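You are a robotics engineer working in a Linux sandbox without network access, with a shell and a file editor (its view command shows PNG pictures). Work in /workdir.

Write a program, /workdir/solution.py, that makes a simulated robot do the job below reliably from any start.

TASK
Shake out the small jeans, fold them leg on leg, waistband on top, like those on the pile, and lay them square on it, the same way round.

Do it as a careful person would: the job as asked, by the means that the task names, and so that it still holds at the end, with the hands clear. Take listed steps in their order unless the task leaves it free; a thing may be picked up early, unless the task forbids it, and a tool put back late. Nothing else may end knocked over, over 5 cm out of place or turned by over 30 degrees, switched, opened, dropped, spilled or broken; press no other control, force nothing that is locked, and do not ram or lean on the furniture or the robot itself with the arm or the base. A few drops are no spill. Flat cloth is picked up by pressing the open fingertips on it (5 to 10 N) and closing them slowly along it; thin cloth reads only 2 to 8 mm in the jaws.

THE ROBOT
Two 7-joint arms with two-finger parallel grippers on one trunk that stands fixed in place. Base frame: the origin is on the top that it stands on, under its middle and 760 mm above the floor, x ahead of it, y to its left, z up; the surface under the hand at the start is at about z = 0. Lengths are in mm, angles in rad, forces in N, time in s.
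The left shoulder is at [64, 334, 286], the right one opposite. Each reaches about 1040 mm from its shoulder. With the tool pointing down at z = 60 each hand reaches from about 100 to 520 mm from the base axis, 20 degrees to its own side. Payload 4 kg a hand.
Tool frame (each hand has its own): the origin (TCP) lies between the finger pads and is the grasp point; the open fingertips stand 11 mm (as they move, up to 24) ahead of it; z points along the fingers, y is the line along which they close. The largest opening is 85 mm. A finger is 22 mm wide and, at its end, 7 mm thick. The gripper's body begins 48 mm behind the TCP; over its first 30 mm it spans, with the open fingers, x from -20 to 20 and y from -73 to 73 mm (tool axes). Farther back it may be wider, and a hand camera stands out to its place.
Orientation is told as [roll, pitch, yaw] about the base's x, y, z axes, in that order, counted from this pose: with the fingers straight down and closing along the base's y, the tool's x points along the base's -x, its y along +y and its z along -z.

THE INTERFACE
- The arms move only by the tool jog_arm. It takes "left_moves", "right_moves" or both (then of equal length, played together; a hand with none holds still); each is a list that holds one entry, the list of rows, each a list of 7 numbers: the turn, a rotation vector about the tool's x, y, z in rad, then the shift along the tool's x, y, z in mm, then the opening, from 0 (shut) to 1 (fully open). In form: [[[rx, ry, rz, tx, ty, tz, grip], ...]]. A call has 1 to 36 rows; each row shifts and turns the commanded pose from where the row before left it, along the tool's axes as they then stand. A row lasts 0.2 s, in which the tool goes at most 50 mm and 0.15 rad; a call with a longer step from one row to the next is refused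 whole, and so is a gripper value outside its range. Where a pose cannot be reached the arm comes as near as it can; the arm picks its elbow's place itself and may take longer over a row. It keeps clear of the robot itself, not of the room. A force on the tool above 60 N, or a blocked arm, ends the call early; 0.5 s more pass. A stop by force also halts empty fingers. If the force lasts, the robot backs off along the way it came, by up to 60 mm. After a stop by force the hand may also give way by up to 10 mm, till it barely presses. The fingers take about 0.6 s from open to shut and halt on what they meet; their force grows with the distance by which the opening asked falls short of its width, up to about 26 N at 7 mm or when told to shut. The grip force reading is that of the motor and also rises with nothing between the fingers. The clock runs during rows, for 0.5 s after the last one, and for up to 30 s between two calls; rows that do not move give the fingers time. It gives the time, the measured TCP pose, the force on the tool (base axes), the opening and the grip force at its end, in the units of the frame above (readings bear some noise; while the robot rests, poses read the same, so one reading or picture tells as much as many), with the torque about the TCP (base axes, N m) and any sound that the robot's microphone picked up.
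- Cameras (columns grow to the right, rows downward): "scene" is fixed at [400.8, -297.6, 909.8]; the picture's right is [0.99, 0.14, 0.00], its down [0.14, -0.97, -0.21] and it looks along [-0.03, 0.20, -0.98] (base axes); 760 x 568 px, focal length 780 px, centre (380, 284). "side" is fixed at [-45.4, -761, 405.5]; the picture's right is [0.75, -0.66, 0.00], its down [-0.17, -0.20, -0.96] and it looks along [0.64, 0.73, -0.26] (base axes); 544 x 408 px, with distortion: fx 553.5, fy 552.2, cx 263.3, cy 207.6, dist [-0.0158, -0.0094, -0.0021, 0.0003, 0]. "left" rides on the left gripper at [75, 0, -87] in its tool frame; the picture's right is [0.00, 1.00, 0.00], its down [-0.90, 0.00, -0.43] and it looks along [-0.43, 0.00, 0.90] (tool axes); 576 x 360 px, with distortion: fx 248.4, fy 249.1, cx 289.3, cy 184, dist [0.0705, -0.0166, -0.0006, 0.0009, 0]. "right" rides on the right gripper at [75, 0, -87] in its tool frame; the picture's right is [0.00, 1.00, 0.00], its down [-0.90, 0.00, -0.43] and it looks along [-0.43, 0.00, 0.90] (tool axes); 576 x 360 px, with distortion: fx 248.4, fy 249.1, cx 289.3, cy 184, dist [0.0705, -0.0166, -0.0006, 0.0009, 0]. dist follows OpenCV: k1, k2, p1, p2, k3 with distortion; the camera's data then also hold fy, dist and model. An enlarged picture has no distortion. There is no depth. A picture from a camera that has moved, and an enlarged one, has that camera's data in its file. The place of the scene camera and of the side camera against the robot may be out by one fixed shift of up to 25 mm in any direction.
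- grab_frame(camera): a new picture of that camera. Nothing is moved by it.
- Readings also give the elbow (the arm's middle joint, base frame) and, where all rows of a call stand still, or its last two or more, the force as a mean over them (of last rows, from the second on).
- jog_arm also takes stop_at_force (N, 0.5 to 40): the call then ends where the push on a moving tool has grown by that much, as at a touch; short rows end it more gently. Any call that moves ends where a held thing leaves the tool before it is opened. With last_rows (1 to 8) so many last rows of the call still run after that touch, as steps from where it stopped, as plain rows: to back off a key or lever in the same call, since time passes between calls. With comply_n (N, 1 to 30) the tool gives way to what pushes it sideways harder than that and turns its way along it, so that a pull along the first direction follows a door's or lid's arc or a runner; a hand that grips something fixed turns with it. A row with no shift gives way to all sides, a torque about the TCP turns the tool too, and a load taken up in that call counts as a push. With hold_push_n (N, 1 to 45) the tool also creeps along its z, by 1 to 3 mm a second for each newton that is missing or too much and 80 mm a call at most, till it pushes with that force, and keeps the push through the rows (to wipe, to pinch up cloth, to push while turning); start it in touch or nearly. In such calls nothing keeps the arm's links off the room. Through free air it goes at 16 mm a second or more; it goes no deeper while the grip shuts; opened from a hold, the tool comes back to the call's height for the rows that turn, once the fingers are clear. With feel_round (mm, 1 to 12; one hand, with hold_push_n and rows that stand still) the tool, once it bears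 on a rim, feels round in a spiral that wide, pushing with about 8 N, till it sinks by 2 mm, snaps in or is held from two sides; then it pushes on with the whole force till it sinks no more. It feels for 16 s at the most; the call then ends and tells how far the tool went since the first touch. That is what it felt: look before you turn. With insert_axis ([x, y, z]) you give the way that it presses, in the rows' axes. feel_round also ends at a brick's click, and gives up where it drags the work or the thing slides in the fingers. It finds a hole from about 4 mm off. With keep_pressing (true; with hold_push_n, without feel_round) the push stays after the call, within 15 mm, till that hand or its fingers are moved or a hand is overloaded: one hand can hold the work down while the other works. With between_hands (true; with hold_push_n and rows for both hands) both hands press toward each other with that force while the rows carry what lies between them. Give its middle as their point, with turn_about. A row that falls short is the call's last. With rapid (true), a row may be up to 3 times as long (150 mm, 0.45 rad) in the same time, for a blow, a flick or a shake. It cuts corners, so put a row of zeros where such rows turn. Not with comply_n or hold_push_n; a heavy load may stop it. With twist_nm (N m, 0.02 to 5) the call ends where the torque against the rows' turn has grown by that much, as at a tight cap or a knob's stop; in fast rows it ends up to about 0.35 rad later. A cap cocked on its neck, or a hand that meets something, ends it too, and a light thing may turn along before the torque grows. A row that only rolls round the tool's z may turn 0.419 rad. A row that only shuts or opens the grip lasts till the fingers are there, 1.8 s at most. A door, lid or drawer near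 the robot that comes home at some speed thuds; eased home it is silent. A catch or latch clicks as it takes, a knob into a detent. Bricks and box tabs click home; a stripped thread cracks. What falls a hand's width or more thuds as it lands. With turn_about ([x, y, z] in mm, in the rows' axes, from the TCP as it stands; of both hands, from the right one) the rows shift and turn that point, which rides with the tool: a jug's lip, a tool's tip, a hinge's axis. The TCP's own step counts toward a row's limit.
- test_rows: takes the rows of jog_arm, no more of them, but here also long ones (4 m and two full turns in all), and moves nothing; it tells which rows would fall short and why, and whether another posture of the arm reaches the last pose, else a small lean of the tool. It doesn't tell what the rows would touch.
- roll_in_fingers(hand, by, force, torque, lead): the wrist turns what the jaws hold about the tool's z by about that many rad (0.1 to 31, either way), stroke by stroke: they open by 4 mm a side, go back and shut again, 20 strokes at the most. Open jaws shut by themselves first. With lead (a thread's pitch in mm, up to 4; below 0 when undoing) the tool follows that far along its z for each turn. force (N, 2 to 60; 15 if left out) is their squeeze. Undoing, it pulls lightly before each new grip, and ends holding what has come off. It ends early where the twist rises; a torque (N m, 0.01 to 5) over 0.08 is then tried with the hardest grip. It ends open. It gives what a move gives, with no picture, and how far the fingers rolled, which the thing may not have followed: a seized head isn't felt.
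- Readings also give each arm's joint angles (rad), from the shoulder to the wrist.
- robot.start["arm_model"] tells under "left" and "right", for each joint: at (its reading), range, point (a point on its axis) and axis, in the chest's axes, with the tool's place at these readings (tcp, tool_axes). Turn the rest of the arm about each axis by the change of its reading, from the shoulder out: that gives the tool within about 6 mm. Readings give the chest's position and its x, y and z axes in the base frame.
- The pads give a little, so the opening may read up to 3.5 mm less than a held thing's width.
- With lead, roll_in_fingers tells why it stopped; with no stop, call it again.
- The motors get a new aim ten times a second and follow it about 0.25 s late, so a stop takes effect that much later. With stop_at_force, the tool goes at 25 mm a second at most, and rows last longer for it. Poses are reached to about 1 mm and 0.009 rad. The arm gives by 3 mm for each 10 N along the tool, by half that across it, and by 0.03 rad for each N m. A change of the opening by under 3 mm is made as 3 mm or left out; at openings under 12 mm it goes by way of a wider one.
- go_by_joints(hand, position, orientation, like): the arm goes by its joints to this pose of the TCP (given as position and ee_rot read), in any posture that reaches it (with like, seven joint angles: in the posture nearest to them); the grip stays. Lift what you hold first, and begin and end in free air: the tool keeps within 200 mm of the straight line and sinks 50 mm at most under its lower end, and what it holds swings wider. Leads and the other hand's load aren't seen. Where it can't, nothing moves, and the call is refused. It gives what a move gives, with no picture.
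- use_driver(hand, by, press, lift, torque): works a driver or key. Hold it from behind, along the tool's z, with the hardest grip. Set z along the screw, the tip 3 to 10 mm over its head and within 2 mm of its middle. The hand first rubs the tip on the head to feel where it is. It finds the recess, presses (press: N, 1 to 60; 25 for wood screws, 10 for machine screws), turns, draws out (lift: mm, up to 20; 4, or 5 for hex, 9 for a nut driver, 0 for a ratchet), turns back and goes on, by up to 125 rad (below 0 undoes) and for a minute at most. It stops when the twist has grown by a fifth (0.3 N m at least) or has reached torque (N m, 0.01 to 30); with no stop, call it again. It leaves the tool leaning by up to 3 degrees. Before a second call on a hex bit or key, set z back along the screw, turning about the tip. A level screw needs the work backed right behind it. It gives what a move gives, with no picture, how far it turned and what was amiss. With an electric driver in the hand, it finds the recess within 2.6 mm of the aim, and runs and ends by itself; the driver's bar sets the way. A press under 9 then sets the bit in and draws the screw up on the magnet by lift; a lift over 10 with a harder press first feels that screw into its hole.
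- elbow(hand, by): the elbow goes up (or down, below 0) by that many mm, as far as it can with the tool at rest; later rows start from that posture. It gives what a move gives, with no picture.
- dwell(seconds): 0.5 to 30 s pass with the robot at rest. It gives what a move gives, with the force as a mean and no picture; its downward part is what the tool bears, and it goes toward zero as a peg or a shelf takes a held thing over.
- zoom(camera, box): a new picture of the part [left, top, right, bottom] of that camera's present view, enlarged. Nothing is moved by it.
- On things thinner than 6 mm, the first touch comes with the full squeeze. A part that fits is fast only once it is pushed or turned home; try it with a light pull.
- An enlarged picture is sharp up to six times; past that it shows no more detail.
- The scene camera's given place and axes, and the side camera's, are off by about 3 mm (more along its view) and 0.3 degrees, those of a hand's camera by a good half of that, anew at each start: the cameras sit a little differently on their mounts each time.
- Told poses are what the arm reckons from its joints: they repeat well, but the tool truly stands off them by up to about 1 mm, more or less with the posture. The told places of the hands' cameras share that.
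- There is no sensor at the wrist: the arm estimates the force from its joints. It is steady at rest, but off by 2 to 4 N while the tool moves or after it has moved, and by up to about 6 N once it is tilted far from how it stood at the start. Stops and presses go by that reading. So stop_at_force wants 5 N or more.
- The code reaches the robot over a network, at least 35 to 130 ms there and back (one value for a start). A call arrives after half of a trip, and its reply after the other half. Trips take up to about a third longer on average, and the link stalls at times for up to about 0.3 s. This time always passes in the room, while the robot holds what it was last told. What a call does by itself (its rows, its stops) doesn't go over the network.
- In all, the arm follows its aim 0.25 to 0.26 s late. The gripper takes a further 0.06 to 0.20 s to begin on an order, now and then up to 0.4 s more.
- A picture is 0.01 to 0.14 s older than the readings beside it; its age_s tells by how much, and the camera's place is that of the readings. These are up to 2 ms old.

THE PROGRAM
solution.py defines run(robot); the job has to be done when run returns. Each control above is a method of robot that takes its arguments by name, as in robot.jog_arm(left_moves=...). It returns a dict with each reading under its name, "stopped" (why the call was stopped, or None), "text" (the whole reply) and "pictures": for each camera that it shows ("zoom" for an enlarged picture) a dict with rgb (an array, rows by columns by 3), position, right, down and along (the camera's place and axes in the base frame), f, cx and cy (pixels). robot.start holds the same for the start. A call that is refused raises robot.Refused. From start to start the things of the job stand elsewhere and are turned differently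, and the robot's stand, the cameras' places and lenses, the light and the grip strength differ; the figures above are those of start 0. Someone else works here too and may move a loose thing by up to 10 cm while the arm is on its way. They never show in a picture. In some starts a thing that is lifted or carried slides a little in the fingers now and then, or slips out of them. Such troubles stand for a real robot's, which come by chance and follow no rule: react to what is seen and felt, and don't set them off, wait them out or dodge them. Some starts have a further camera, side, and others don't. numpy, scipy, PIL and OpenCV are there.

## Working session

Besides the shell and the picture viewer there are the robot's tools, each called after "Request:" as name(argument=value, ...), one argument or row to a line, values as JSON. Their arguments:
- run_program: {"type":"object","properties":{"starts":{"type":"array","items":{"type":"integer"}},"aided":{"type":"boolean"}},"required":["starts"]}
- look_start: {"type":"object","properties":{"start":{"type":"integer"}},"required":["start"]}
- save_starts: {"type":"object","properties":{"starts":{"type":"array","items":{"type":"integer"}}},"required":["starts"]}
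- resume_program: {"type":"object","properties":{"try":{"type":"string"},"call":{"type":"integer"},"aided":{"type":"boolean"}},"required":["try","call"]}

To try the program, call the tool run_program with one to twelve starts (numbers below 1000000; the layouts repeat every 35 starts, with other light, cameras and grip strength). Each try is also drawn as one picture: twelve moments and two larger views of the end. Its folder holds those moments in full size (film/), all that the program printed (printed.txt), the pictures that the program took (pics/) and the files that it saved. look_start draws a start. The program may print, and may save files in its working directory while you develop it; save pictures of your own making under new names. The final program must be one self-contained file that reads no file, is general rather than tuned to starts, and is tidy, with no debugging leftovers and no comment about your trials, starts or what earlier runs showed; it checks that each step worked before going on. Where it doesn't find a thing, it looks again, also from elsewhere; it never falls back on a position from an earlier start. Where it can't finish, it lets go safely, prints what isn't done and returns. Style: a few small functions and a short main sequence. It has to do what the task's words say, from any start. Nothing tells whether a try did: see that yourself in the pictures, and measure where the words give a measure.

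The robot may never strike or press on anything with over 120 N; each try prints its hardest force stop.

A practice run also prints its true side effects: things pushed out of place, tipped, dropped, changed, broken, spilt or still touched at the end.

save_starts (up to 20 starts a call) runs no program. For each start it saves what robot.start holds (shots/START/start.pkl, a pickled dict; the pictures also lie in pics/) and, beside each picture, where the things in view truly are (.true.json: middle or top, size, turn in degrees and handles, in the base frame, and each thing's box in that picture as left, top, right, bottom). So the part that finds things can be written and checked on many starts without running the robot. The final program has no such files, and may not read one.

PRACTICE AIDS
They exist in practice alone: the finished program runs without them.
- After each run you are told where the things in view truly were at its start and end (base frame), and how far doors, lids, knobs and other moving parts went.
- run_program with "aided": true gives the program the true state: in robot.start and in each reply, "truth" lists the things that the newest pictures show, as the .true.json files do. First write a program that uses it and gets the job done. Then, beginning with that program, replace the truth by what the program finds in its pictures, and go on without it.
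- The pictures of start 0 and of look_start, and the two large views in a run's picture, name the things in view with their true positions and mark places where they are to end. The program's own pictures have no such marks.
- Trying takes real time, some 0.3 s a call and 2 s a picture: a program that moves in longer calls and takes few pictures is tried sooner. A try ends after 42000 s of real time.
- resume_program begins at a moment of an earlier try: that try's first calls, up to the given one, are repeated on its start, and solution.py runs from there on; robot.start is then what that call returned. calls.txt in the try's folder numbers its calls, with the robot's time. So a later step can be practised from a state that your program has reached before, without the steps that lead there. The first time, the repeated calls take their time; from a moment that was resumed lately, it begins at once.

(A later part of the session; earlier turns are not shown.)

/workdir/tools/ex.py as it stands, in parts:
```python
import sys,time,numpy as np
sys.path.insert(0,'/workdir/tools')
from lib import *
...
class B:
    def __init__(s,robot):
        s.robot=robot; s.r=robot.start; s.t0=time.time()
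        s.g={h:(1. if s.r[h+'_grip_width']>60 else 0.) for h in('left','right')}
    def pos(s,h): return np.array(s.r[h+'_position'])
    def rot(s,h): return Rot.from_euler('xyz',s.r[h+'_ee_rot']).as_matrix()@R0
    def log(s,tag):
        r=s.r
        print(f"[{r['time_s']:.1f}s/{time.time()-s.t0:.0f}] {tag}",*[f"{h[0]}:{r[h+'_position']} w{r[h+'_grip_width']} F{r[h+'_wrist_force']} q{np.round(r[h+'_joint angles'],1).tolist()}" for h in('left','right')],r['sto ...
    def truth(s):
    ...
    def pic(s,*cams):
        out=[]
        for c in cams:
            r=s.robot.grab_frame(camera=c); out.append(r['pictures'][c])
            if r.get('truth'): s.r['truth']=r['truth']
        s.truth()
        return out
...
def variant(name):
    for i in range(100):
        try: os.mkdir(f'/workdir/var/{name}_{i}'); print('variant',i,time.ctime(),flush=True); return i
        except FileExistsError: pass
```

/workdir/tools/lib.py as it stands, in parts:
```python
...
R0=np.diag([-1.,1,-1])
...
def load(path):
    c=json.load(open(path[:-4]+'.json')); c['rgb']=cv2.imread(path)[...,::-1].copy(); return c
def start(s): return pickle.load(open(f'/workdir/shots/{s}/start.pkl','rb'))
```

View /workdir/viz/a.png

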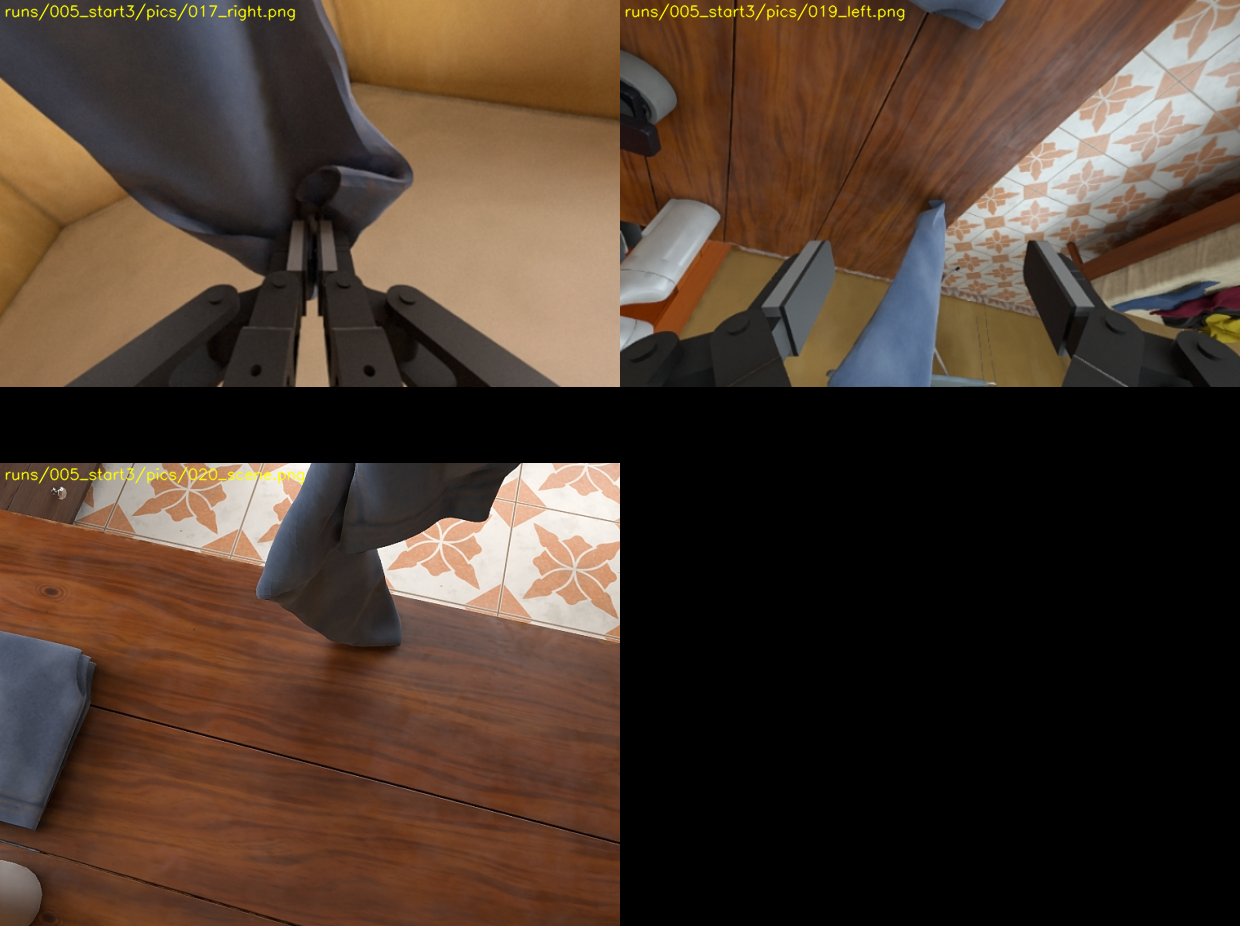

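```bash
cd /workdir; cat > tools/mo.py <<'E'
"""motion layer for experiments"""
import sys,time,os,numpy as np
sys.path.insert(0,'/workdir/tools')
from lib import *
HANDS=('left','right')
SH={'left':np.array([60.,330,286]),'right':np.array([60.,-330,286])}
UP,FORE,TOOL=421.,314.,309.
def unit(a): return np.array([np.cos(a),np.sin(a)])
def ang(v): return np.arctan2(v[1],v[0])
def wrap(a): return (a+np.pi)%(2*np.pi)-np.pi
def at(xy,z): return np.array([xy[0],xy[1],z],float)
def frame(yaw,lean=(0,0)):
    """camera side toward heading yaw; fingers tipped toward the horizontal vector lean by its length"""
    return Rot.from_rotvec([lean[1],-lean[0],0]).as_matrix()@Rot.from_euler('z',yaw+np.pi).as_matrix()@R0
def unframe(R):
    z=R[:,2]; a=np.arccos(np.clip(-z[2],-1,1)); lean=z[:2]/max(np.linalg.norm(z[:2]),1e-9)*a
    x=Rot.from_rotvec([-lean[1],lean[0],0]).as_matrix()@R[:,0]
    return ang(x),lean
def strain(h,p,zdir):
    """how far (mm-like) tool directions zdir (n,3) are outside the comfortable range"""
    w=p-TOOL*zdir-SH[h]; d=np.linalg.norm(w,axis=-1)
    beta=np.arccos(np.clip((d*d+FORE**2-UP**2)/(2*d*FORE),-1,1))
    bend=np.arccos(np.clip((w*zdir).sum(-1)/d,-1,1))-beta
    return np.maximum.reduce([d-705,285-d,(bend-1.85)*300,np.zeros_like(d)])
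LEANS=np.radians(np.arange(-70,121,.5))
def easy(h,p,along=None):
    u=unit(ang(p[:2]-SH[h][:2])) if along is None else along
    z=np.c_[np.sin(LEANS)[:,None]*u,-np.cos(LEANS)]
    return u*LEANS[np.argmin(strain(h,p,z)+10*np.abs(LEANS))]
def radial(h,p): return ang(np.asarray(p)[:2]-SH[h][:2])
def flip(h,p,yaw):
    """yaw or its opposite, whichever has the camera outward; unwrapped near the radial"""
    r=radial(h,p); return r+wrap(2*(yaw-r))/2
def variant(name):
    for i in range(1000):
        try: os.mkdir(f'/workdir/var/{name}_{i}'); print('variant',i,time.ctime(),flush=True); return i
        except FileExistsError: pass
class B:
    def __init__(s,robot):
        s.robot=robot; s.r=robot.start; s.t0=time.time(); s.n=0; s.T={}
        s.g={h:(s.r[h+'_grip_width']/85.3 if s.r[h+'_grip_width']>25 else 0.) for h in HANDS}
        s.keep(s.r)
    def keep(s,r):
        for t in r.get('truth') or []:
            k='jeans' if 'blue' in t['name'] else 'pile%d'%(t['centre'][2]>25)
            s.T[k]=t
    def pos(s,h): return np.array(s.r[h+'_position'])
    def rot(s,h): return Rot.from_euler('xyz',s.r[h+'_ee_rot']).as_matrix()@R0
    def state(s,h):
        p=s.pos(h); yaw,lean=unframe(s.rot(h)); r=radial(h,p); q=s.r[h+'_joint angles']
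        guess=r-(q[6]+q[4]*np.cos(q[5]))
        return p,guess+wrap(yaw-guess),lean
    def yaw(s,h): return s.state(h)[1]
    def log(s,tag):
        r=s.r
        print(f"#{s.n} [{r['time_s']:.1f}s/{time.time()-s.t0:.0f}] {tag}",*[f"{h[0]}:{np.round(r[h+'_position']).astype(int).tolist()} w{r[h+'_grip_width']} F{r[h+'_wrist_force']} q{np.round(r[h+'_joint angles'],1).tolist()}".replace(', ',',') for h in HANDS],(r['stopped'] or '')[:70],*[f'!!{k}:{v}' for k,v in r.items() if 'reach' in k or 'sound' in k or 'hear' in k],flush=True)
    def truth(s):
        t=s.T.get('jeans')
        if t: print('    T',str({k:v for k,v in t.items() if k not in('name',)}).replace('.0','').replace(', ',','),flush=True)
        return t
    def play(s,paths,tag='',**kw):
        n=max(len(p) for p in paths.values())
        for a in range(0,n,36):
            mv={}
            for h,path in paths.items():
                path=list(path)+[path[-1]]*(n-len(path))
                p,R=(s.pos(h),s.rot(h)) if a==0 else path[a-1][:2]; rows=[]
                for q,Q,g in path[a:a+36]:
                    rows.append([*Rot.from_matrix(R.T@Q).as_rotvec().tolist(),*(R.T@(q-p)).tolist(),float(min(g,1))]); p,R=q,Q
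                    s.g[h]=g
                mv[h+'_moves']=[rows]
            s.r=s.robot.jog_arm(**mv,**kw); s.n+=1; s.log(tag)
            if s.r['stopped']: break
    def plan(s,goals,step,turn):
        """goals: hand -> list of (p,yaw[,lean[,grip]]); None keeps; lean None = easy"""
        m=max(len(g) for g in goals.values()); K=60
        paths={h:[] for h in goals}; cur={}
        for h in goals:
            p,yaw,lean=s.state(h); cur[h]=(p,yaw,lean,s.g[h])
        for i in range(m):
            fine={}
            for h in goals:
                w=(tuple(goals[h][min(i,len(goals[h])-1)])+(None,)*3)[:4]; c=cur[h]
                p=c[0] if w[0] is None else np.array(w[0],float); yaw=c[1] if w[1] is None else w[1]
                e0,e1=easy(h,c[0]),easy(h,p); lean=e1 if w[2] is None else np.array(w[2],float); g=c[3] if w[3] is None else w[3]
                fine[h]=[]
                for t in np.linspace(0,1,K+1):
                    q=c[0]+(p-c[0])*t; l=c[2]+(lean-c[2])*t
                    e=easy(h,q)+(c[2]-e0)*(1-t)+(lean-e1)*t
                    z=np.array([frame(0,l)[:,2]])
                    k=min(1,strain(h,q,z)[0]/15); 
                    fine[h].append((q,frame(c[1]+(yaw-c[1])*t,l+(e-l)*k),g))
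                cur[h]=(p,yaw,lean,g)
            cost=np.zeros(K)
            for h in goals:
                P=np.array([f[0] for f in fine[h]]); Q=Rot.from_matrix([f[1] for f in fine[h]])
                cost=np.maximum.reduce([cost,np.linalg.norm(np.diff(P,axis=0),axis=1)/step,(Q[:-1].inv()*Q[1:]).magnitude()/turn])
            c=np.r_[0,np.cumsum(cost+1e-6)]; n=int(np.ceil(c[-1]))
            for t in np.interp(np.arange(1,n+1)/n*c[-1],c,np.arange(K+1)):
                j=min(int(t),K-1); f=t-j
                for h in goals:
                    a,b=fine[h][j],fine[h][j+1]
                    paths[h].append((a[0]+(b[0]-a[0])*f,a[1]@Rot.from_rotvec(Rot.from_matrix(a[1].T@b[1]).as_rotvec()*f).as_matrix(),b[2]))
        return paths
    def go(s,tag='go',step=49,turn=None,kw={},**goals):
        goals={h:(g if isinstance(g,list) else [g]) for h,g in goals.items()}
        if turn is None: turn=max(.147,step*.003)
        if step>50 or turn>.15: kw=dict(kw,rapid=True)
        s.play(s.plan(goals,step,turn),tag,**kw)
    def still(s,hs,grips,tag='still',**kw):
        s.play({h:[(s.pos(h),s.rot(h),g) for g in grips] for h in hs},tag,**kw)
    def pic(s,*cams):
        out=[]
        for c in cams:
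            r=s.robot.grab_frame(camera=c); s.n+=1; out.append(r['pictures'][c]); s.keep(r)
        s.truth()
        return out
    def pinch(s,spots,width=55,push=7,z=0,over=110,close=(.75,.5,.25,0,0)):
        """spots: hand -> (xy, yaw)"""
        g=width/85; G={}; D={}
        for h,(xy,yaw) in spots.items():
            lean=easy(h,at(xy,z+25),unit(yaw)); d=frame(yaw,lean)[:,2]
            tip=at(xy,z+9+11*np.sin(np.linalg.norm(lean)))
            G[h]=[(tip-22*d+[0,0,over],yaw,lean,g)]; D[h]=[(tip-22*d,yaw,lean,g)]
        s.go('over',step=100,**G); s.go('down',**D)
        s.still(list(spots),[g,g]+[g*c for c in close],'pinch',hold_push_n=push)
E
cat > tools/mock.py <<'E'
import sys,copy,runpy,numpy as np,json
sys.path.insert(0,'/workdir/tools')
from lib import *; from kin import Arm
class Mock:
    class Refused(Exception): pass
    def __init__(s,n,truths=()):
        s.start=start(n); s.r=dict(s.start); s.arm={h:Arm(s.start,h) for h in('left','right')}
        s.q={h:np.array(s.start[h+'_joint angles']) for h in s.arm}; s.t=0; s.truths=list(truths); s.trace=[]
        th={}
        for c in s.start['pictures']:
            for t in json.load(open(f'/workdir/shots/{n}/pics/000_{c}.true.json'))['things']: th[tuple(t['centre'])]=t
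        s.start['truth']=list(th.values())
    def jog_arm(s,left_moves=None,right_moves=None,rapid=False,**kw):
        r=dict(s.r); r={k:v for k,v in r.items() if 'reach' not in k}; k=3 if rapid else 1
        for h,m in(('left',left_moves),('right',right_moves)):
            if not m: continue
            assert len(m[0])<=36
            p=np.array(r[h+'_position']); R=Rot.from_euler('xyz',r[h+'_ee_rot']).as_matrix()@R0; n=len(m[0])
            for i,row in enumerate(m[0]):
                assert np.linalg.norm(row[3:6])<=50*k+1e-6 and np.linalg.norm(row[:3])<=.15*k+1e-6 and 0<=row[6]<=1,row
                p=p+R@row[3:6]; R=R@Rot.from_rotvec(row[:3]).as_matrix()
                q=s.q[h].copy(); q[2]*=.93; q[4]*=.97
                s.q[h],e=s.arm[h].ik(p,R,q)
                if e>.01: r.setdefault(h+' reach',[]).append((i,round(float(e*300)),np.round(s.q[h],1).tolist()))
            r[h+'_position']=p.round(1).tolist(); r[h+'_ee_rot']=Rot.from_matrix(R@R0).as_euler('xyz').tolist()
            r[h+'_joint angles']=s.q[h].tolist(); r[h+'_grip_width']=round(max(4,row[6]*85),1)
            if h+' reach' in r: r[h+' reach']=r[h+' reach'][:1]+r[h+' reach'][-1:]
        s.t+=.2*n+.55; r['time_s']=s.t; s.r=r; return r
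    def grab_frame(s,camera):
        return {'pictures':{camera:s.start['pictures'][camera]},'truth':[s.truths.pop(0)] if s.truths and camera!='scene' and camera!='side' else []}
    def dwell(s,seconds): s.t+=seconds; return s.r
E
cat > solution.py <<'E'
import sys; sys.path.insert(0,'/workdir/tools')
from mo import *
D=np.radians
def look(h,xy,z=380):
    a=radial(h,xy); return (at(np.array(xy)-110*unit(a),z),a,unit(a)*D(25),1)
def shake(b,hands,d,n=2):
    P={h:[] for h in hands}
    for h in hands:
        p,R=b.pos(h),b.rot(h)
        for k in range(n): P[h]+=[(p+np.array(o,float),R,0) for o in d]
        P[h]+=[(p,R,0)]*2
    b.play(P,'shake',rapid=True)
def run(robot):
    b=B(robot); v=variant('e3')%12; t=b.truth(); px,py=b.T['pile1']['centre'][:2]
    edge=px+340
    b.go('look',step=140,left=look('left',(px+60,py-30)),right=look('right',t['centre'][:2]))
    b.pic('left','right')
    c=np.array(t['centre'][:2]); p=np.array(t['own_corners'][0][:2]); u=(c-p)/np.linalg.norm(c-p); p=p+15*u+[12,0]
    b.pinch({'right':(p,flip('right',p,ang(u)+np.pi/2))},width=60,z=6)
    S=np.array([400,20.])
    b.go('lift',step=75,right=[(at(p,200),None),(at(S,1010),radial('right',S))],left=[(None,None),look('left',(400,330))])
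    if v%2: shake(b,['right'],[(0,0,-120),(0,0,0)])
    b.go('tail',step=60,right=((400,-300,740),0),left=look('left',S))
    b.pic('left','scene'); t=b.T['jeans']
    p=np.array(t['own_corners'][1][:2])+[0,-20]
    b.pinch({'left':(p,flip('left',p,0))},width=60)
    sep=[150,220,300][v%3]; X=min(edge-90,540)
    b.go('lift2',step=70,left=[(at(p,200),None),((X,sep-60,800),-np.pi/2)],right=[(None,None),((X,-sep-60,800),np.pi/2)])
    shake(b,HANDS,[(-110,0,30),(0,0,0)] if v<6 else [(0,0,-120),(0,0,0)],3)
    b.pic('side','scene')
    b.go('lay',left=[((X,sep-60,730),None),((X-120,sep-60,630),None),((230,110,330),None),((260,110,120),None)],right=[((X,-sep-60,730),None),((X-120,-sep-60,630),None),((230,-110-60,330),None),((260,-140,120),None)])
    b.go('drop',left=[(None,None,None,.6)]*3,right=[(None,None,None,.6)]*3)
    b.go('look',step=140,left=look('left',(X-80,100)),right=look('right',(X-80,-220)))
    b.pic('left','right','scene'); t=b.T['jeans']
    A,C=sorted([np.array(q[:2]) for q in t['own_corners'][2:]],key=lambda q:-q[1])
    w=(A-C)/np.linalg.norm(A-C); n=np.array([w[1],-w[0]]); n*=np.sign(n@(np.array(t['centre'][:2])-(A+C)/2))
    ins=[12,22][v//3%2]
    pl,pr=A-20*w+ins*n,C+20*w+ins*n
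    yl,yr=ang(-w),ang(w)
    b.pinch({'left':(pl,yl),'right':(pr,yr)},width=55)
    half=123
    b.go('lift3',step=70,left=[(at(pl,150),None),((450,half-60,770),-np.pi/2)],right=[(at(pr,150),None),((450,-half-60,770),np.pi/2)])
    shake(b,HANDS,[(-110,0,30),(0,0,0)] if v%2 else [(0,0,-120),(0,0,0)],3)
    b.pic('side','scene')
    robot.dwell(seconds=1.5); b.n+=1
    b.pic('side','scene')
E
cat > tools/runmock.py <<'E'
import sys; sys.path.insert(0,'/workdir/tools')
from mock import *
import mo; mo.variant=lambda n:int(sys.argv[2])
T=lambda c,o:{'name':'small blue jeans','centre':c,'own_corners':o}
m=Mock(int(sys.argv[1]))
t0=[t for t in m.start['truth'] if 'blue' in t['name']][0]
m.truths=[t0,t0,T([400,-200,300],[[0,0,0],[420,40,3]])]+[T([380,-60,5],[[0,0,0],[0,0,0],[500,85,3],[500,-205,3]])]*2
runpy.run_path('solution.py')['run'](m)
E
python3 tools/runmock.py 3 0 | cut -c1-260
```

```text
    T {'centre': [449,-60,27],'corners': [[344,-149,8],[513,-234,8],[501,60,46],[403,115,9]],'top_z': 106,'own_corners': [[464,-216,19],[515,-113,24],[519,15,10],[452,-82,6]],'lies_open': 0.26,'neck': [443,-19,2],'box': [35,293,350,421]}
#1 [2.4s/0] look l:[227,363,380] w85.0 F[0.0,0.0,0.0] q[-0.6,-0.7,-0.1,2.1,-0.2,1.3,0.4] r:[359,-123,380] w85.0 F[0.0,0.0,0.0] q[0.3,1.1,-2.4,0.9,1.4,2.0,3.0]  !!right reach:[(3, 16, [-0.3, 1.1, -2.3, 1.7, 1.1, 2.0, 3.0]), (8, 667, [0.3, 1.1, -2.4, 0.9, 1.4, 2
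    T {'centre': [449,-60,27],'corners': [[344,-149,8],[513,-234,8],[501,60,46],[403,115,9]],'top_z': 106,'own_corners': [[464,-216,19],[515,-113,24],[519,15,10],[452,-82,6]],'lies_open': 0.26,'neck': [443,-19,2],'box': [35,293,350,421]}
#4 [3.5s/0] over l:[227,363,380] w85.0 F[0.0,0.0,0.0] q[-0.6,-0.7,-0.1,2.1,-0.2,1.3,0.4] r:[475,-201,147] w60.0 F[0.0,0.0,0.0] q[-0.1,1.6,-2.2,1.3,1.4,2.0,3.0]  !!right reach:[(0, 705, [0.2, 1.2, -2.3, 0.8, 1.4, 2.0, 3.0]), (2, 602, [-0.1, 1.6, -2.2, 1.3, 1.4,
#5 [4.7s/1] down l:[227,363,380] w85.0 F[0.0,0.0,0.0] q[-0.6,-0.7,-0.1,2.1,-0.2,1.3,0.4] r:[475,-201,37] w60.0 F[0.0,0.0,0.0] q[-0.4,1.7,-1.9,1.9,1.6,1.9,3.0]  !!right reach:[(0, 584, [-0.2, 1.7, -2.2, 1.5, 1.5, 2.0, 3.0]), (2, 565, [-0.4, 1.7, -1.9, 1.9, 1.6,
#6 [6.6s/1] pinch l:[227,363,380] w85.0 F[0.0,0.0,0.0] q[-0.6,-0.7,-0.1,2.1,-0.2,1.3,0.4] r:[475,-201,37] w4 F[0.0,0.0,0.0] q[-0.4,1.7,-1.9,1.9,1.6,1.9,3.0]  !!right reach:[(0, 565, [-0.4, 1.7, -1.9, 1.9, 1.6, 1.9, 3.0]), (6, 565, [-0.4, 1.7, -1.9, 1.9, 1.6, 1
#7 [10.2s/1] lift l:[290,330,380] w85.0 F[0.0,0.0,0.0] q[-0.5,-0.6,-0.2,2.1,-0.2,1.2,0.4] r:[400,20,1010] w4 F[0.0,0.0,0.0] q[-0.1,0.4,-2.3,0.8,1.7,1.0,3.0]  !!right reach:[(0, 577, [-0.2, 1.7, -2.1, 1.6, 1.5, 2.0, 3.0]), (14, 575, [-0.1, 0.4, -2.3, 0.8, 1.7, 
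#8 [17.5s/2] tail l:[319,94,380] w85.0 F[0.0,0.0,0.0] q[0.0,-0.3,-0.5,1.9,-0.2,1.0,0.3] r:[400,-300,740] w4 F[0.0,0.0,0.0] q[2.1,-1.5,-3.0,0.1,1.6,2.0,3.0]  !!right reach:[(18, 7, [-0.8, 0.2, -2.4, 0.6, 1.1, 1.7, 3.0]), (33, 675, [2.1, -1.5, -3.0, 0.1, 1.6, 2.
    T {'centre': [400,-200,300],'own_corners': [[0,0,0],[420,40,3]]}
#11 [18.6s/2] over l:[420,20,141] w60.0 F[0.0,0.0,0.0] q[0.4,0.6,-0.5,1.6,0.4,1.0,-1.0] r:[400,-300,740] w4 F[0.0,0.0,0.0] q[2.1,-1.5,-3.0,0.1,1.6,2.0,3.0] 
#12 [19.8s/2] down l:[420,20,31] w60.0 F[0.0,0.0,0.0] q[0.5,0.8,-0.4,1.7,0.4,0.7,-1.1] r:[400,-300,740] w4 F[0.0,0.0,0.0] q[2.1,-1.5,-3.0,0.1,1.6,2.0,3.0] 
#13 [21.7s/2] pinch l:[420,20,31] w4 F[0.0,0.0,0.0] q[0.5,0.8,-0.3,1.7,0.4,0.7,-1.0] r:[400,-300,740] w4 F[0.0,0.0,0.0] q[2.1,-1.5,-3.0,0.1,1.6,2.0,3.0] 
#14 [24.9s/2] lift2 l:[525,90,800] w4 F[0.0,0.0,0.0] q[0.2,0.1,-0.4,0.6,0.1,1.4,1.1] r:[525,-210,800] w4 F[0.0,0.0,0.0] q[3.0,0.0,-3.0,0.7,-0.1,1.5,1.4]  !!right reach:[(0, 53, [3.0, 0.1, -3.0, 0.7, -0.1, 1.8, 0.0]), (12, 174, [3.0, 0.0, -3.0, 0.7, -0.1, 1.5, 
#15 [27.0s/3] shake l:[525,90,800] w4 F[0.0,0.0,0.0] q[0.4,0.1,-0.1,0.6,0.0,1.4,1.1] r:[525,-210,800] w4 F[0.0,0.0,0.0] q[3.0,0.0,-3.0,0.7,-0.1,1.5,1.4]  !!right reach:[(0, 153, [3.0, 0.2, -3.0, 0.6, -0.1, 1.7, 1.3]), (7, 174, [3.0, 0.0, -3.0, 0.7, -0.1, 1.5, 
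    T {'centre': [400,-200,300],'own_corners': [[0,0,0],[420,40,3]]}
#18 [31.4s/3] lay l:[260,110,120] w4 F[0.0,0.0,0.0] q[0.7,0.3,-0.2,2.2,0.1,0.6,0.6] r:[260,-140,120] w4 F[0.0,0.0,0.0] q[3.0,-0.0,-3.0,2.5,0.1,0.5,0.7]  !!right reach:[(0, 179, [3.0, 0.0, -3.0, 0.7, -0.1, 1.5, 1.4]), (18, 307, [3.0, -0.0, -3.0, 2.5, 0.1, 0.5, 
#19 [32.5s/3] drop l:[260,110,120] w51.0 F[0.0,0.0,0.0] q[0.7,0.3,-0.2,2.2,0.1,0.6,0.7] r:[260,-140,120] w51.0 F[0.0,0.0,0.0] q[3.0,-0.0,-3.0,2.5,0.1,0.5,0.7]  !!right reach:[(0, 307, [3.0, -0.0, -3.0, 2.5, 0.1, 0.5, 0.7]), (2, 307, [3.0, -0.0, -3.0, 2.5, 0.1,
#20 [33.9s/3] look l:[351,156,380] w85.0 F[0.0,0.0,0.0] q[0.5,-0.3,0.0,1.9,-0.0,1.0,0.0] r:[339,-250,380] w85.0 F[0.0,0.0,0.0] q[3.0,0.4,-3.0,2.0,-0.1,1.1,0.3]  !!right reach:[(0, 277, [3.0, 0.2, -3.0, 2.5, -0.0, 0.7, 0.6]), (3, 82, [3.0, 0.4, -3.0, 2.0, -0.1,
    T {'centre': [380,-60,5],'own_corners': [[0,0,0],[0,0,0],[500,85,3],[500,-205,3]]}
#24 [35.4s/4] over l:[488,65,141] w55.0 F[0.0,0.0,0.0] q[0.5,0.6,-0.0,1.6,0.0,1.0,1.0] r:[488,-185,141] w55.0 F[0.0,0.0,0.0] q[3.0,-0.4,-3.0,1.9,0.1,0.8,1.2]  !!right reach:[(0, 115, [3.0, 0.3, -3.0, 2.1, -0.1, 1.0, 0.4]), (4, 228, [3.0, -0.4, -3.0, 1.9, 0.1, 
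#25 [36.6s/4] down l:[488,65,31] w55.0 F[0.0,0.0,0.0] q[0.5,0.8,-0.0,1.6,0.0,0.7,1.0] r:[488,-185,31] w55.0 F[0.0,0.0,0.0] q[3.0,-0.6,-3.0,2.0,0.2,0.5,1.1]  !!right reach:[(0, 232, [3.0, -0.5, -3.0, 2.0, 0.1, 0.7, 1.2]), (2, 240, [3.0, -0.6, -3.0, 2.0, 0.2, 0.
#26 [38.5s/4] pinch l:[488,65,31] w4 F[0.0,0.0,0.0] q[0.5,0.8,-0.0,1.6,0.0,0.7,1.0] r:[488,-185,31] w4 F[0.0,0.0,0.0] q[3.0,-0.6,-3.0,2.0,0.2,0.5,1.1]  !!right reach:[(0, 240, [3.0, -0.6, -3.0, 2.0, 0.2, 0.5, 1.1]), (6, 240, [3.0, -0.6, -3.0, 2.0, 0.2, 0.5, 1.
#27 [41.3s/4] lift3 l:[450,63,770] w4 F[0.0,0.0,0.0] q[0.6,0.1,-0.0,0.6,0.0,1.5,1.0] r:[450,-183,770] w4 F[0.0,0.0,0.0] q[3.0,0.1,-3.0,0.7,-0.1,1.7,1.3]  !!right reach:[(0, 233, [3.0, -0.5, -3.0, 2.0, 0.1, 0.7, 1.1]), (10, 174, [3.0, 0.1, -3.0, 0.7, -0.1, 1.7,
#28 [43.4s/4] shake l:[450,63,770] w4 F[0.0,0.0,0.0] q[0.6,0.1,-0.0,0.6,0.0,1.6,1.0] r:[450,-183,770] w4 F[0.0,0.0,0.0] q[3.0,0.1,-3.0,0.7,-0.1,1.7,1.3]  !!right reach:[(0, 155, [3.0, 0.3, -3.0, 1.4, -0.2, 1.2, 1.4]), (7, 174, [3.0, 0.1, -3.0, 0.7, -0.1, 1.7, 
    T {'centre': [380,-60,5],'own_corners': [[0,0,0],[0,0,0],[500,85,3],[500,-205,3]]}
    T {'centre': [380,-60,5],'own_corners': [[0,0,0],[0,0,0],[500,85,3],[500,-205,3]]}
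```

```bash
cd /workdir; python3 - <<'E'
import sys; sys.path.insert(0,'tools')
from lib import *; from kin import *
for s in list(range(37))+[70]:
    d=start(s); print(s,np.round(d['left_joint angles'],1),np.round(d['right_joint angles'],1),np.round(d['left_ee_rot'],1),np.round(d['right_ee_rot'],1))
d=start(3)
for h in('left','right'):
    a=Arm(d,h)
    for q in ([0,.3,0,1.8,0,1.0,0],[.5,.3,0,1.8,0,1.0,0],[0,.3,0,1.8,0,1.0,.5]):
        t,R,P,A=a.fk(np.array(q)); print(h,q,t.round(),R[:,0].round(2),R[:,2].round(2),P[3].round(),P[5].round())
E
```

```text
0 [ 0.7  0.5  0.1  1.  -0.   1.7  2.5] [ 0.5  0.3  1.1  1.6 -0.3  1.5 -2.5] [0. 0. 0.] [-0.  0.  0.]
1 [-0.   0.3 -0.7  1.5  0.2  1.3  2.5] [-0.5  0.3 -1.1  1.5  0.3  1.5  2.5] [0. 0. 0.] [0. 0. 0.]
2 [-0.2  0.2 -0.7  1.6  0.1  1.4  2.7] [ 0.   0.4 -0.7  1.4  0.2  1.4  2.5] [0. 0. 0.] [0. 0. 0.]
3 [-0.   0.2 -0.4  1.6  0.1  1.4  2.7] [-0.2  0.3 -0.8  1.6  0.2  1.4  2.5] [0. 0. 0.] [0. 0. 0.]
4 [ 0.1  0.4 -0.5  1.5  0.2  1.4  2.5] [-0.8  0.7 -1.5  1.7  0.7  1.4  2.3] [0. 0. 0.] [0. 0. 0.]
5 [ 0.2  0.3 -0.5  1.5  0.1  1.4  2.5] [-0.6  0.6 -1.3  1.5  0.6  1.5  2.4] [-0.  0.  0.] [-0. -0. -0.]
6 [ 0.8  0.6  0.   0.8 -0.   1.7  2.4] [-0.1  0.2  0.5  1.6 -0.1  1.3 -2.4] [0. 0. 0.] [ 0.  0. -0.]
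7 [ 0.7  0.5 -0.   1.   0.   1.7  2.4] [ 1.9 -0.7  1.3  1.8  0.7  1.6  2.5] [0. 0. 0.] [0. 0. 0.]
8 [-0.6  0.5 -1.2  1.4  0.4  1.6  2.6] [ 0.2  0.4 -0.6  1.4  0.2  1.4  2.4] [0. 0. 0.] [0. 0. 0.]
9 [-0.2  0.1 -0.6  1.6  0.1  1.4  2.8] [ 0.2  0.4 -0.5  1.5  0.2  1.3  2.4] [0. 0. 0.] [0. 0. 0.]
10 [-0.1  0.3 -0.6  1.7  0.2  1.2  2.5] [-0.2  0.3 -0.8  1.5  0.2  1.5  2.5] [-0.  0. -0.] [ 0. -0.  0.]
11 [ 0.2  0.3 -0.4  1.5  0.1  1.4  2.6] [-0.1  0.3 -0.8  1.5  0.2  1.4  2.5] [-0.  0.  0.] [0. 0. 0.]
12 [ 0.5  0.7 -0.2  0.8  0.1  1.6  2.5] [ 0.3  0.2  0.8  1.7 -0.1  1.3 -2.6] [0. 0. 0.] [0. 0. 0.]
13 [-0.   0.2 -0.5  1.5  0.1  1.4  2.7] [-0.3  0.3 -0.8  1.5  0.2  1.4  2.6] [0. 0. 0.] [0. 0. 0.]
14 [-0.2  0.2 -0.6  1.7  0.1  1.2  2.7] [-0.5  0.4 -1.3  1.5  0.4  1.5  2.4] [0. 0. 0.] [ 0. -0.  0.]
15 [-0.   0.2 -0.5  1.5  0.1  1.4  2.6] [-0.1  0.4 -0.7  1.7  0.3  1.2  2.5] [0. 0. 0.] [0. 0. 0.]
16 [-0.1  0.3 -0.7  1.7  0.2  1.2  2.5] [-0.3  0.3 -0.9  1.6  0.2  1.4  2.6] [ 0. -0.  0.] [ 0. -0.  0.]
17 [ 0.   0.2 -0.4  1.5  0.1  1.5  2.7] [ 0.1  0.4 -0.6  1.6  0.3  1.2  2.4] [0. 0. 0.] [ 0. -0. -0.]
18 [-0.3  0.5 -0.9  1.4  0.4  1.4  2.6] [-0.2  0.3 -0.8  1.6  0.2  1.3  2.5] [0. 0. 0.] [0. 0. 0.]
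19 [-0.1  0.3 -0.6  1.7  0.2  1.2  2.6] [-0.3  0.3 -0.8  1.5  0.2  1.4  2.6] [0. 0. 0.] [ 0. -0. -0.]
20 [-0.3  0.5 -0.9  1.5  0.4  1.3  2.5] [-0.6  0.6 -1.3  1.6  0.6  1.4  2.4] [ 0.  0. -0.] [0. 0. 0.]
21 [ 0.4  0.4 -0.3  1.2  0.1  1.6  2.5] [-0.9  0.7 -1.6  1.7  0.7  1.5  2.4] [0. 0. 0.] [-0.  0.  0.]
22 [-0.1  0.4 -0.8  1.7  0.3  1.2  2.5] [-0.6  0.4 -1.3  1.5  0.3  1.5  2.4] [0. 0. 0.] [0. 0. 0.]
23 [ 0.6  0.6 -0.2  0.9  0.1  1.7  2.4] [ 0.1  0.4  0.8  1.5 -0.3  1.4 -2.5] [0. 0. 0.] [-0.  0.  0.]
24 [ 0.1  0.3 -0.4  1.5  0.1  1.3  2.5] [-0.6  0.6 -1.2  1.5  0.5  1.4  2.4] [0. 0. 0.] [ 0. -0.  0.]
25 [ 0.3  0.6 -0.5  1.   0.3  1.5  2.5] [ 0.4  0.3  1.   1.4 -0.3  1.5 -2.5] [0. 0. 0.] [0. 0. 0.]
26 [-0.7  0.4 -1.2  1.4  0.4  1.6  2.6] [-0.3  0.6 -0.9  1.4  0.4  1.4  2.5] [0. 0. 0.] [0. 0. 0.]
27 [-0.6  0.3 -1.2  1.6  0.3  1.4  2.5] [-0.1  0.3 -0.7  1.4  0.2  1.5  2.5] [0. 0. 0.] [ 0. -0.  0.]
28 [-0.5  0.4 -1.2  1.6  0.3  1.4  2.4] [-0.1  0.4 -0.7  1.6  0.2  1.3  2.5] [0. 0. 0.] [ 0. -0.  0.]
29 [ 0.2  0.4 -0.4  1.4  0.2  1.4  2.5] [ 2.1 -0.5  1.3  1.7  0.5  1.6  2.3] [0. 0. 0.] [0. 0. 0.]
30 [ 0.6  0.5 -0.2  1.   0.1  1.6  2.4] [-0.   0.1  0.5  1.7 -0.   1.4 -2.6] [-0.  0.  0.] [0. 0. 0.]
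31 [ 0.   0.2 -0.4  1.6  0.1  1.4  2.7] [-0.   0.4 -0.7  1.6  0.2  1.3  2.5] [0. 0. 0.] [0. 0. 0.]
32 [-0.1  0.2 -0.6  1.4  0.1  1.5  2.6] [-0.7  0.6 -1.4  1.5  0.6  1.5  2.4] [0. 0. 0.] [0. 0. 0.]
33 [ 0.   0.3 -0.5  1.6  0.2  1.2  2.6] [-0.   0.4 -0.7  1.6  0.2  1.3  2.5] [0. 0. 0.] [0. 0. 0.]
34 [-0.1  0.3 -0.7  1.7  0.2  1.2  2.6] [-0.3  0.3 -0.9  1.6  0.2  1.4  2.6] [0. 0. 0.] [0. 0. 0.]
35 [ 0.5  0.7 -0.2  0.8  0.1  1.6  2.5] [ 0.7  0.4  1.5  1.8 -0.4  1.3 -2.3] [0. 0. 0.] [-0.  0.  0.]
36 [-0.   0.3 -0.6  1.6  0.2  1.3  2.5] [-0.6  0.6 -1.3  1.5  0.6  1.5  2.4] [0. 0. 0.] [0. 0. 0.]
70 [ 0.5  0.7 -0.3  0.9  0.2  1.5  2.5] [-0.3  0.3  0.4  1.5 -0.1  1.4 -2.4] [0. 0. 0.] [ 0. -0.  0.]
left [0, 0.3, 0, 1.8, 0, 1.0, 0] [469. 329. 220.] [ 1.   -0.    0.04] [ 0.04  0.   -1.  ] [184. 335. 688.] [456. 329. 529.]
left [0.5, 0.3, 0, 1.8, 0, 1.0, 0] [418. 133. 220.] [ 0.88 -0.48  0.04] [ 0.04 -0.02 -1.  ] [172. 275. 688.] [407. 139. 529.]
left [0, 0.3, 0, 1.8, 0, 1.0, 0.5] [469. 329. 220.] [ 0.88 -0.48  0.04] [ 0.04  0.   -1.  ] [184. 335. 688.] [456. 329. 529.]
right [0, 0.3, 0, 1.8, 0, 1.0, 0] [ 468. -329.  220.] [ 1.   -0.    0.04] [ 0.04  0.   -1.  ] [ 184. -335.  688.] [ 456. -329.  529.]
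right [0.5, 0.3, 0, 1.8, 0, 1.0, 0] [ 418. -133.  220.] [0.88 0.48 0.04] [ 0.04  0.02 -1.  ] [ 172. -275.  688.] [ 407. -139.  529.]
right [0, 0.3, 0, 1.8, 0, 1.0, 0.5] [ 468. -329.  220.] [0.88 0.48 0.04] [ 0.04  0.   -1.  ] [ 184. -335.  688.] [ 456. -329.  529.]
```

```bash
cd /workdir; python3 - <<'E'
s=open('tools/mo.py').read()
s=s.replace("guess=r-(q[6]+q[4]*np.cos(q[5]))","guess=r-SIDE[h]*(q[6]+q[4]*np.cos(q[5]))")
s=s.replace("UP,FORE,TOOL=","SIDE={'left':1,'right':-1}\nUP,FORE,TOOL=")
s=s.replace("    def still(s,","""    def home(s,h,w):
        p,yaw,lean=w[:3]; r=radial(h,p)
        s.r=s.robot.go_by_joints(hand=h,position=list(map(float,p)),orientation=Rot.from_matrix(frame(yaw,lean)@R0).as_euler('xyz').tolist(),like=[float(-SIDE[h]*r),0,0,1.8,0,1,float(SIDE[h]*(r-yaw))]); s.n+=1; s.log('home')
    def still(s,""")
open('tools/mo.py','w').write(s)
s=open('tools/mock.py').read()
s=s.replace("    def grab_frame","""    def go_by_joints(s,hand,position,orientation,like):
        r=dict(s.r); s.q[hand],e=s.arm[hand].ik(np.array(position),Rot.from_euler('xyz',orientation).as_matrix()@R0,like); assert e<.01
        r[hand+'_position']=position; r[hand+'_ee_rot']=orientation; r[hand+'_joint angles']=s.q[hand].tolist(); s.t+=3; r['time_s']=s.t; s.r=r; return r
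    def grab_frame""")
open('tools/mock.py','w').write(s)
s=open('solution.py').read()
s=s.replace("b.go('look',step=140,left=look('left',(px+60,py-30)),right=look('right',t['centre'][:2]))","b.home('left',look('left',(px+120,py-30))); b.home('right',look('right',t['centre'][:2]))")
open('solution.py','w').write(s)
E
python3 tools/runmock.py 3 0 | grep '^#' | sed 's/F\[0.0,0.0,0.0\]//g' | cut -c1-260;python3 tools/runmock.py 34 8 | grep '!!' | cut -c1-300
```

```text
#1 [3.0s/0] home l:[286,366,380] w85.1  q[-0.2,-0.5,0.0,2.1,-0.0,1.2,0.0] r:[425,-174,316] w85.1  q[-0.2,0.3,-0.8,1.6,0.2,1.4,2.5] 
#2 [6.0s/0] home l:[286,366,380] w85.1  q[-0.2,-0.5,0.0,2.1,-0.0,1.2,0.0] r:[359,-123,380] w85.1  q[0.6,-0.2,-0.0,1.9,-0.0,1.0,0.0] 
#5 [7.2s/0] over l:[286,366,380] w85.1  q[-0.2,-0.5,0.0,2.1,-0.0,1.2,0.0] r:[475,-201,147] w60.0  q[0.4,0.5,0.2,1.8,-0.1,0.9,-0.1] 
#6 [8.3s/0] down l:[286,366,380] w85.1  q[-0.2,-0.5,0.0,2.1,-0.0,1.2,0.0] r:[475,-201,37] w60.0  q[0.4,0.7,0.1,1.9,-0.2,0.6,-0.1] 
#7 [10.2s/0] pinch l:[286,366,380] w85.1  q[-0.2,-0.5,0.0,2.1,-0.0,1.2,0.0] r:[475,-201,37] w4  q[0.4,0.7,0.1,1.9,-0.1,0.6,-0.1] 
#8 [13.8s/0] lift l:[290,330,380] w85.0  q[-0.1,-0.5,-0.0,2.1,-0.1,1.2,0.1] r:[400,20,1010] w4  q[0.5,0.0,-0.3,0.6,0.0,0.8,-0.0] 
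#9 [16.0s/0] tail l:[319,94,380] w85.0  q[0.2,-0.2,-0.4,1.9,-0.2,1.0,0.2] r:[400,-300,740] w4  q[0.2,-0.1,0.1,0.7,0.0,1.8,-0.1] 
#12 [17.1s/0] over l:[420,20,141] w60.0  q[0.5,0.6,-0.4,1.6,0.3,0.9,-0.9] r:[400,-300,740] w4  q[0.2,-0.1,0.1,0.7,0.0,1.8,-0.1] 
#13 [18.2s/0] down l:[420,20,31] w60.0  q[0.5,0.8,-0.3,1.7,0.3,0.7,-1.0] r:[400,-300,740] w4  q[0.2,-0.1,0.1,0.7,0.0,1.8,-0.1] 
#14 [20.2s/0] pinch l:[420,20,31] w4  q[0.6,0.8,-0.2,1.7,0.3,0.7,-0.9] r:[400,-300,740] w4  q[0.2,-0.1,0.1,0.7,0.0,1.8,-0.1] 
#15 [23.4s/0] lift2 l:[525,90,800] w4  q[0.3,0.1,-0.3,0.6,0.1,1.4,1.1] r:[525,-210,800] w4  q[0.3,0.1,0.0,0.6,-0.0,1.5,1.3] 
#16 [25.5s/0] shake l:[525,90,800] w4  q[0.4,0.1,-0.0,0.6,0.0,1.4,1.1] r:[525,-210,800] w4  q[0.5,0.1,0.3,0.6,-0.1,1.5,1.3] 
#19 [29.9s/1] lay l:[260,110,120] w4  q[0.7,0.3,-0.1,2.2,0.1,0.6,0.7] r:[260,-140,120] w4  q[0.7,0.3,-0.1,2.3,0.1,0.6,0.8] 
#20 [31.0s/1] drop l:[260,110,120] w51.0  q[0.7,0.3,-0.1,2.2,0.1,0.6,0.7] r:[260,-140,120] w51.0  q[0.7,0.3,-0.1,2.3,0.0,0.6,0.8] 
#21 [32.4s/1] look l:[351,156,380] w85.0  q[0.6,-0.3,0.0,1.9,0.0,1.0,-0.0] r:[339,-250,380] w85.0  q[0.4,-0.4,0.1,2.0,0.1,1.1,-0.1] 
#25 [33.9s/1] over l:[488,65,141] w55.0  q[0.6,0.6,0.0,1.6,-0.0,1.0,1.0] r:[488,-185,141] w55.0  q[0.4,0.5,0.2,1.7,-0.1,0.9,1.3] 
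#26 [35.0s/1] down l:[488,65,31] w55.0  q[0.6,0.8,0.0,1.6,-0.0,0.7,1.0] r:[488,-185,31] w55.0  q[0.4,0.7,0.1,1.8,-0.1,0.6,1.4] 
#27 [37.0s/1] pinch l:[488,65,31] w4  q[0.6,0.8,0.0,1.6,-0.0,0.7,1.0] r:[488,-185,31] w4  q[0.4,0.7,0.1,1.8,-0.1,0.6,1.3] 
#28 [39.8s/1] lift3 l:[450,63,770] w4  q[0.6,0.1,-0.0,0.6,-0.0,1.5,1.0] r:[450,-183,770] w4  q[0.4,0.0,0.1,0.6,-0.0,1.7,1.2] 
#29 [41.9s/1] shake l:[450,63,770] w4  q[0.6,0.1,-0.0,0.6,-0.0,1.6,1.0] r:[450,-183,770] w4  q[0.4,0.0,0.1,0.6,-0.0,1.7,1.2] 
```

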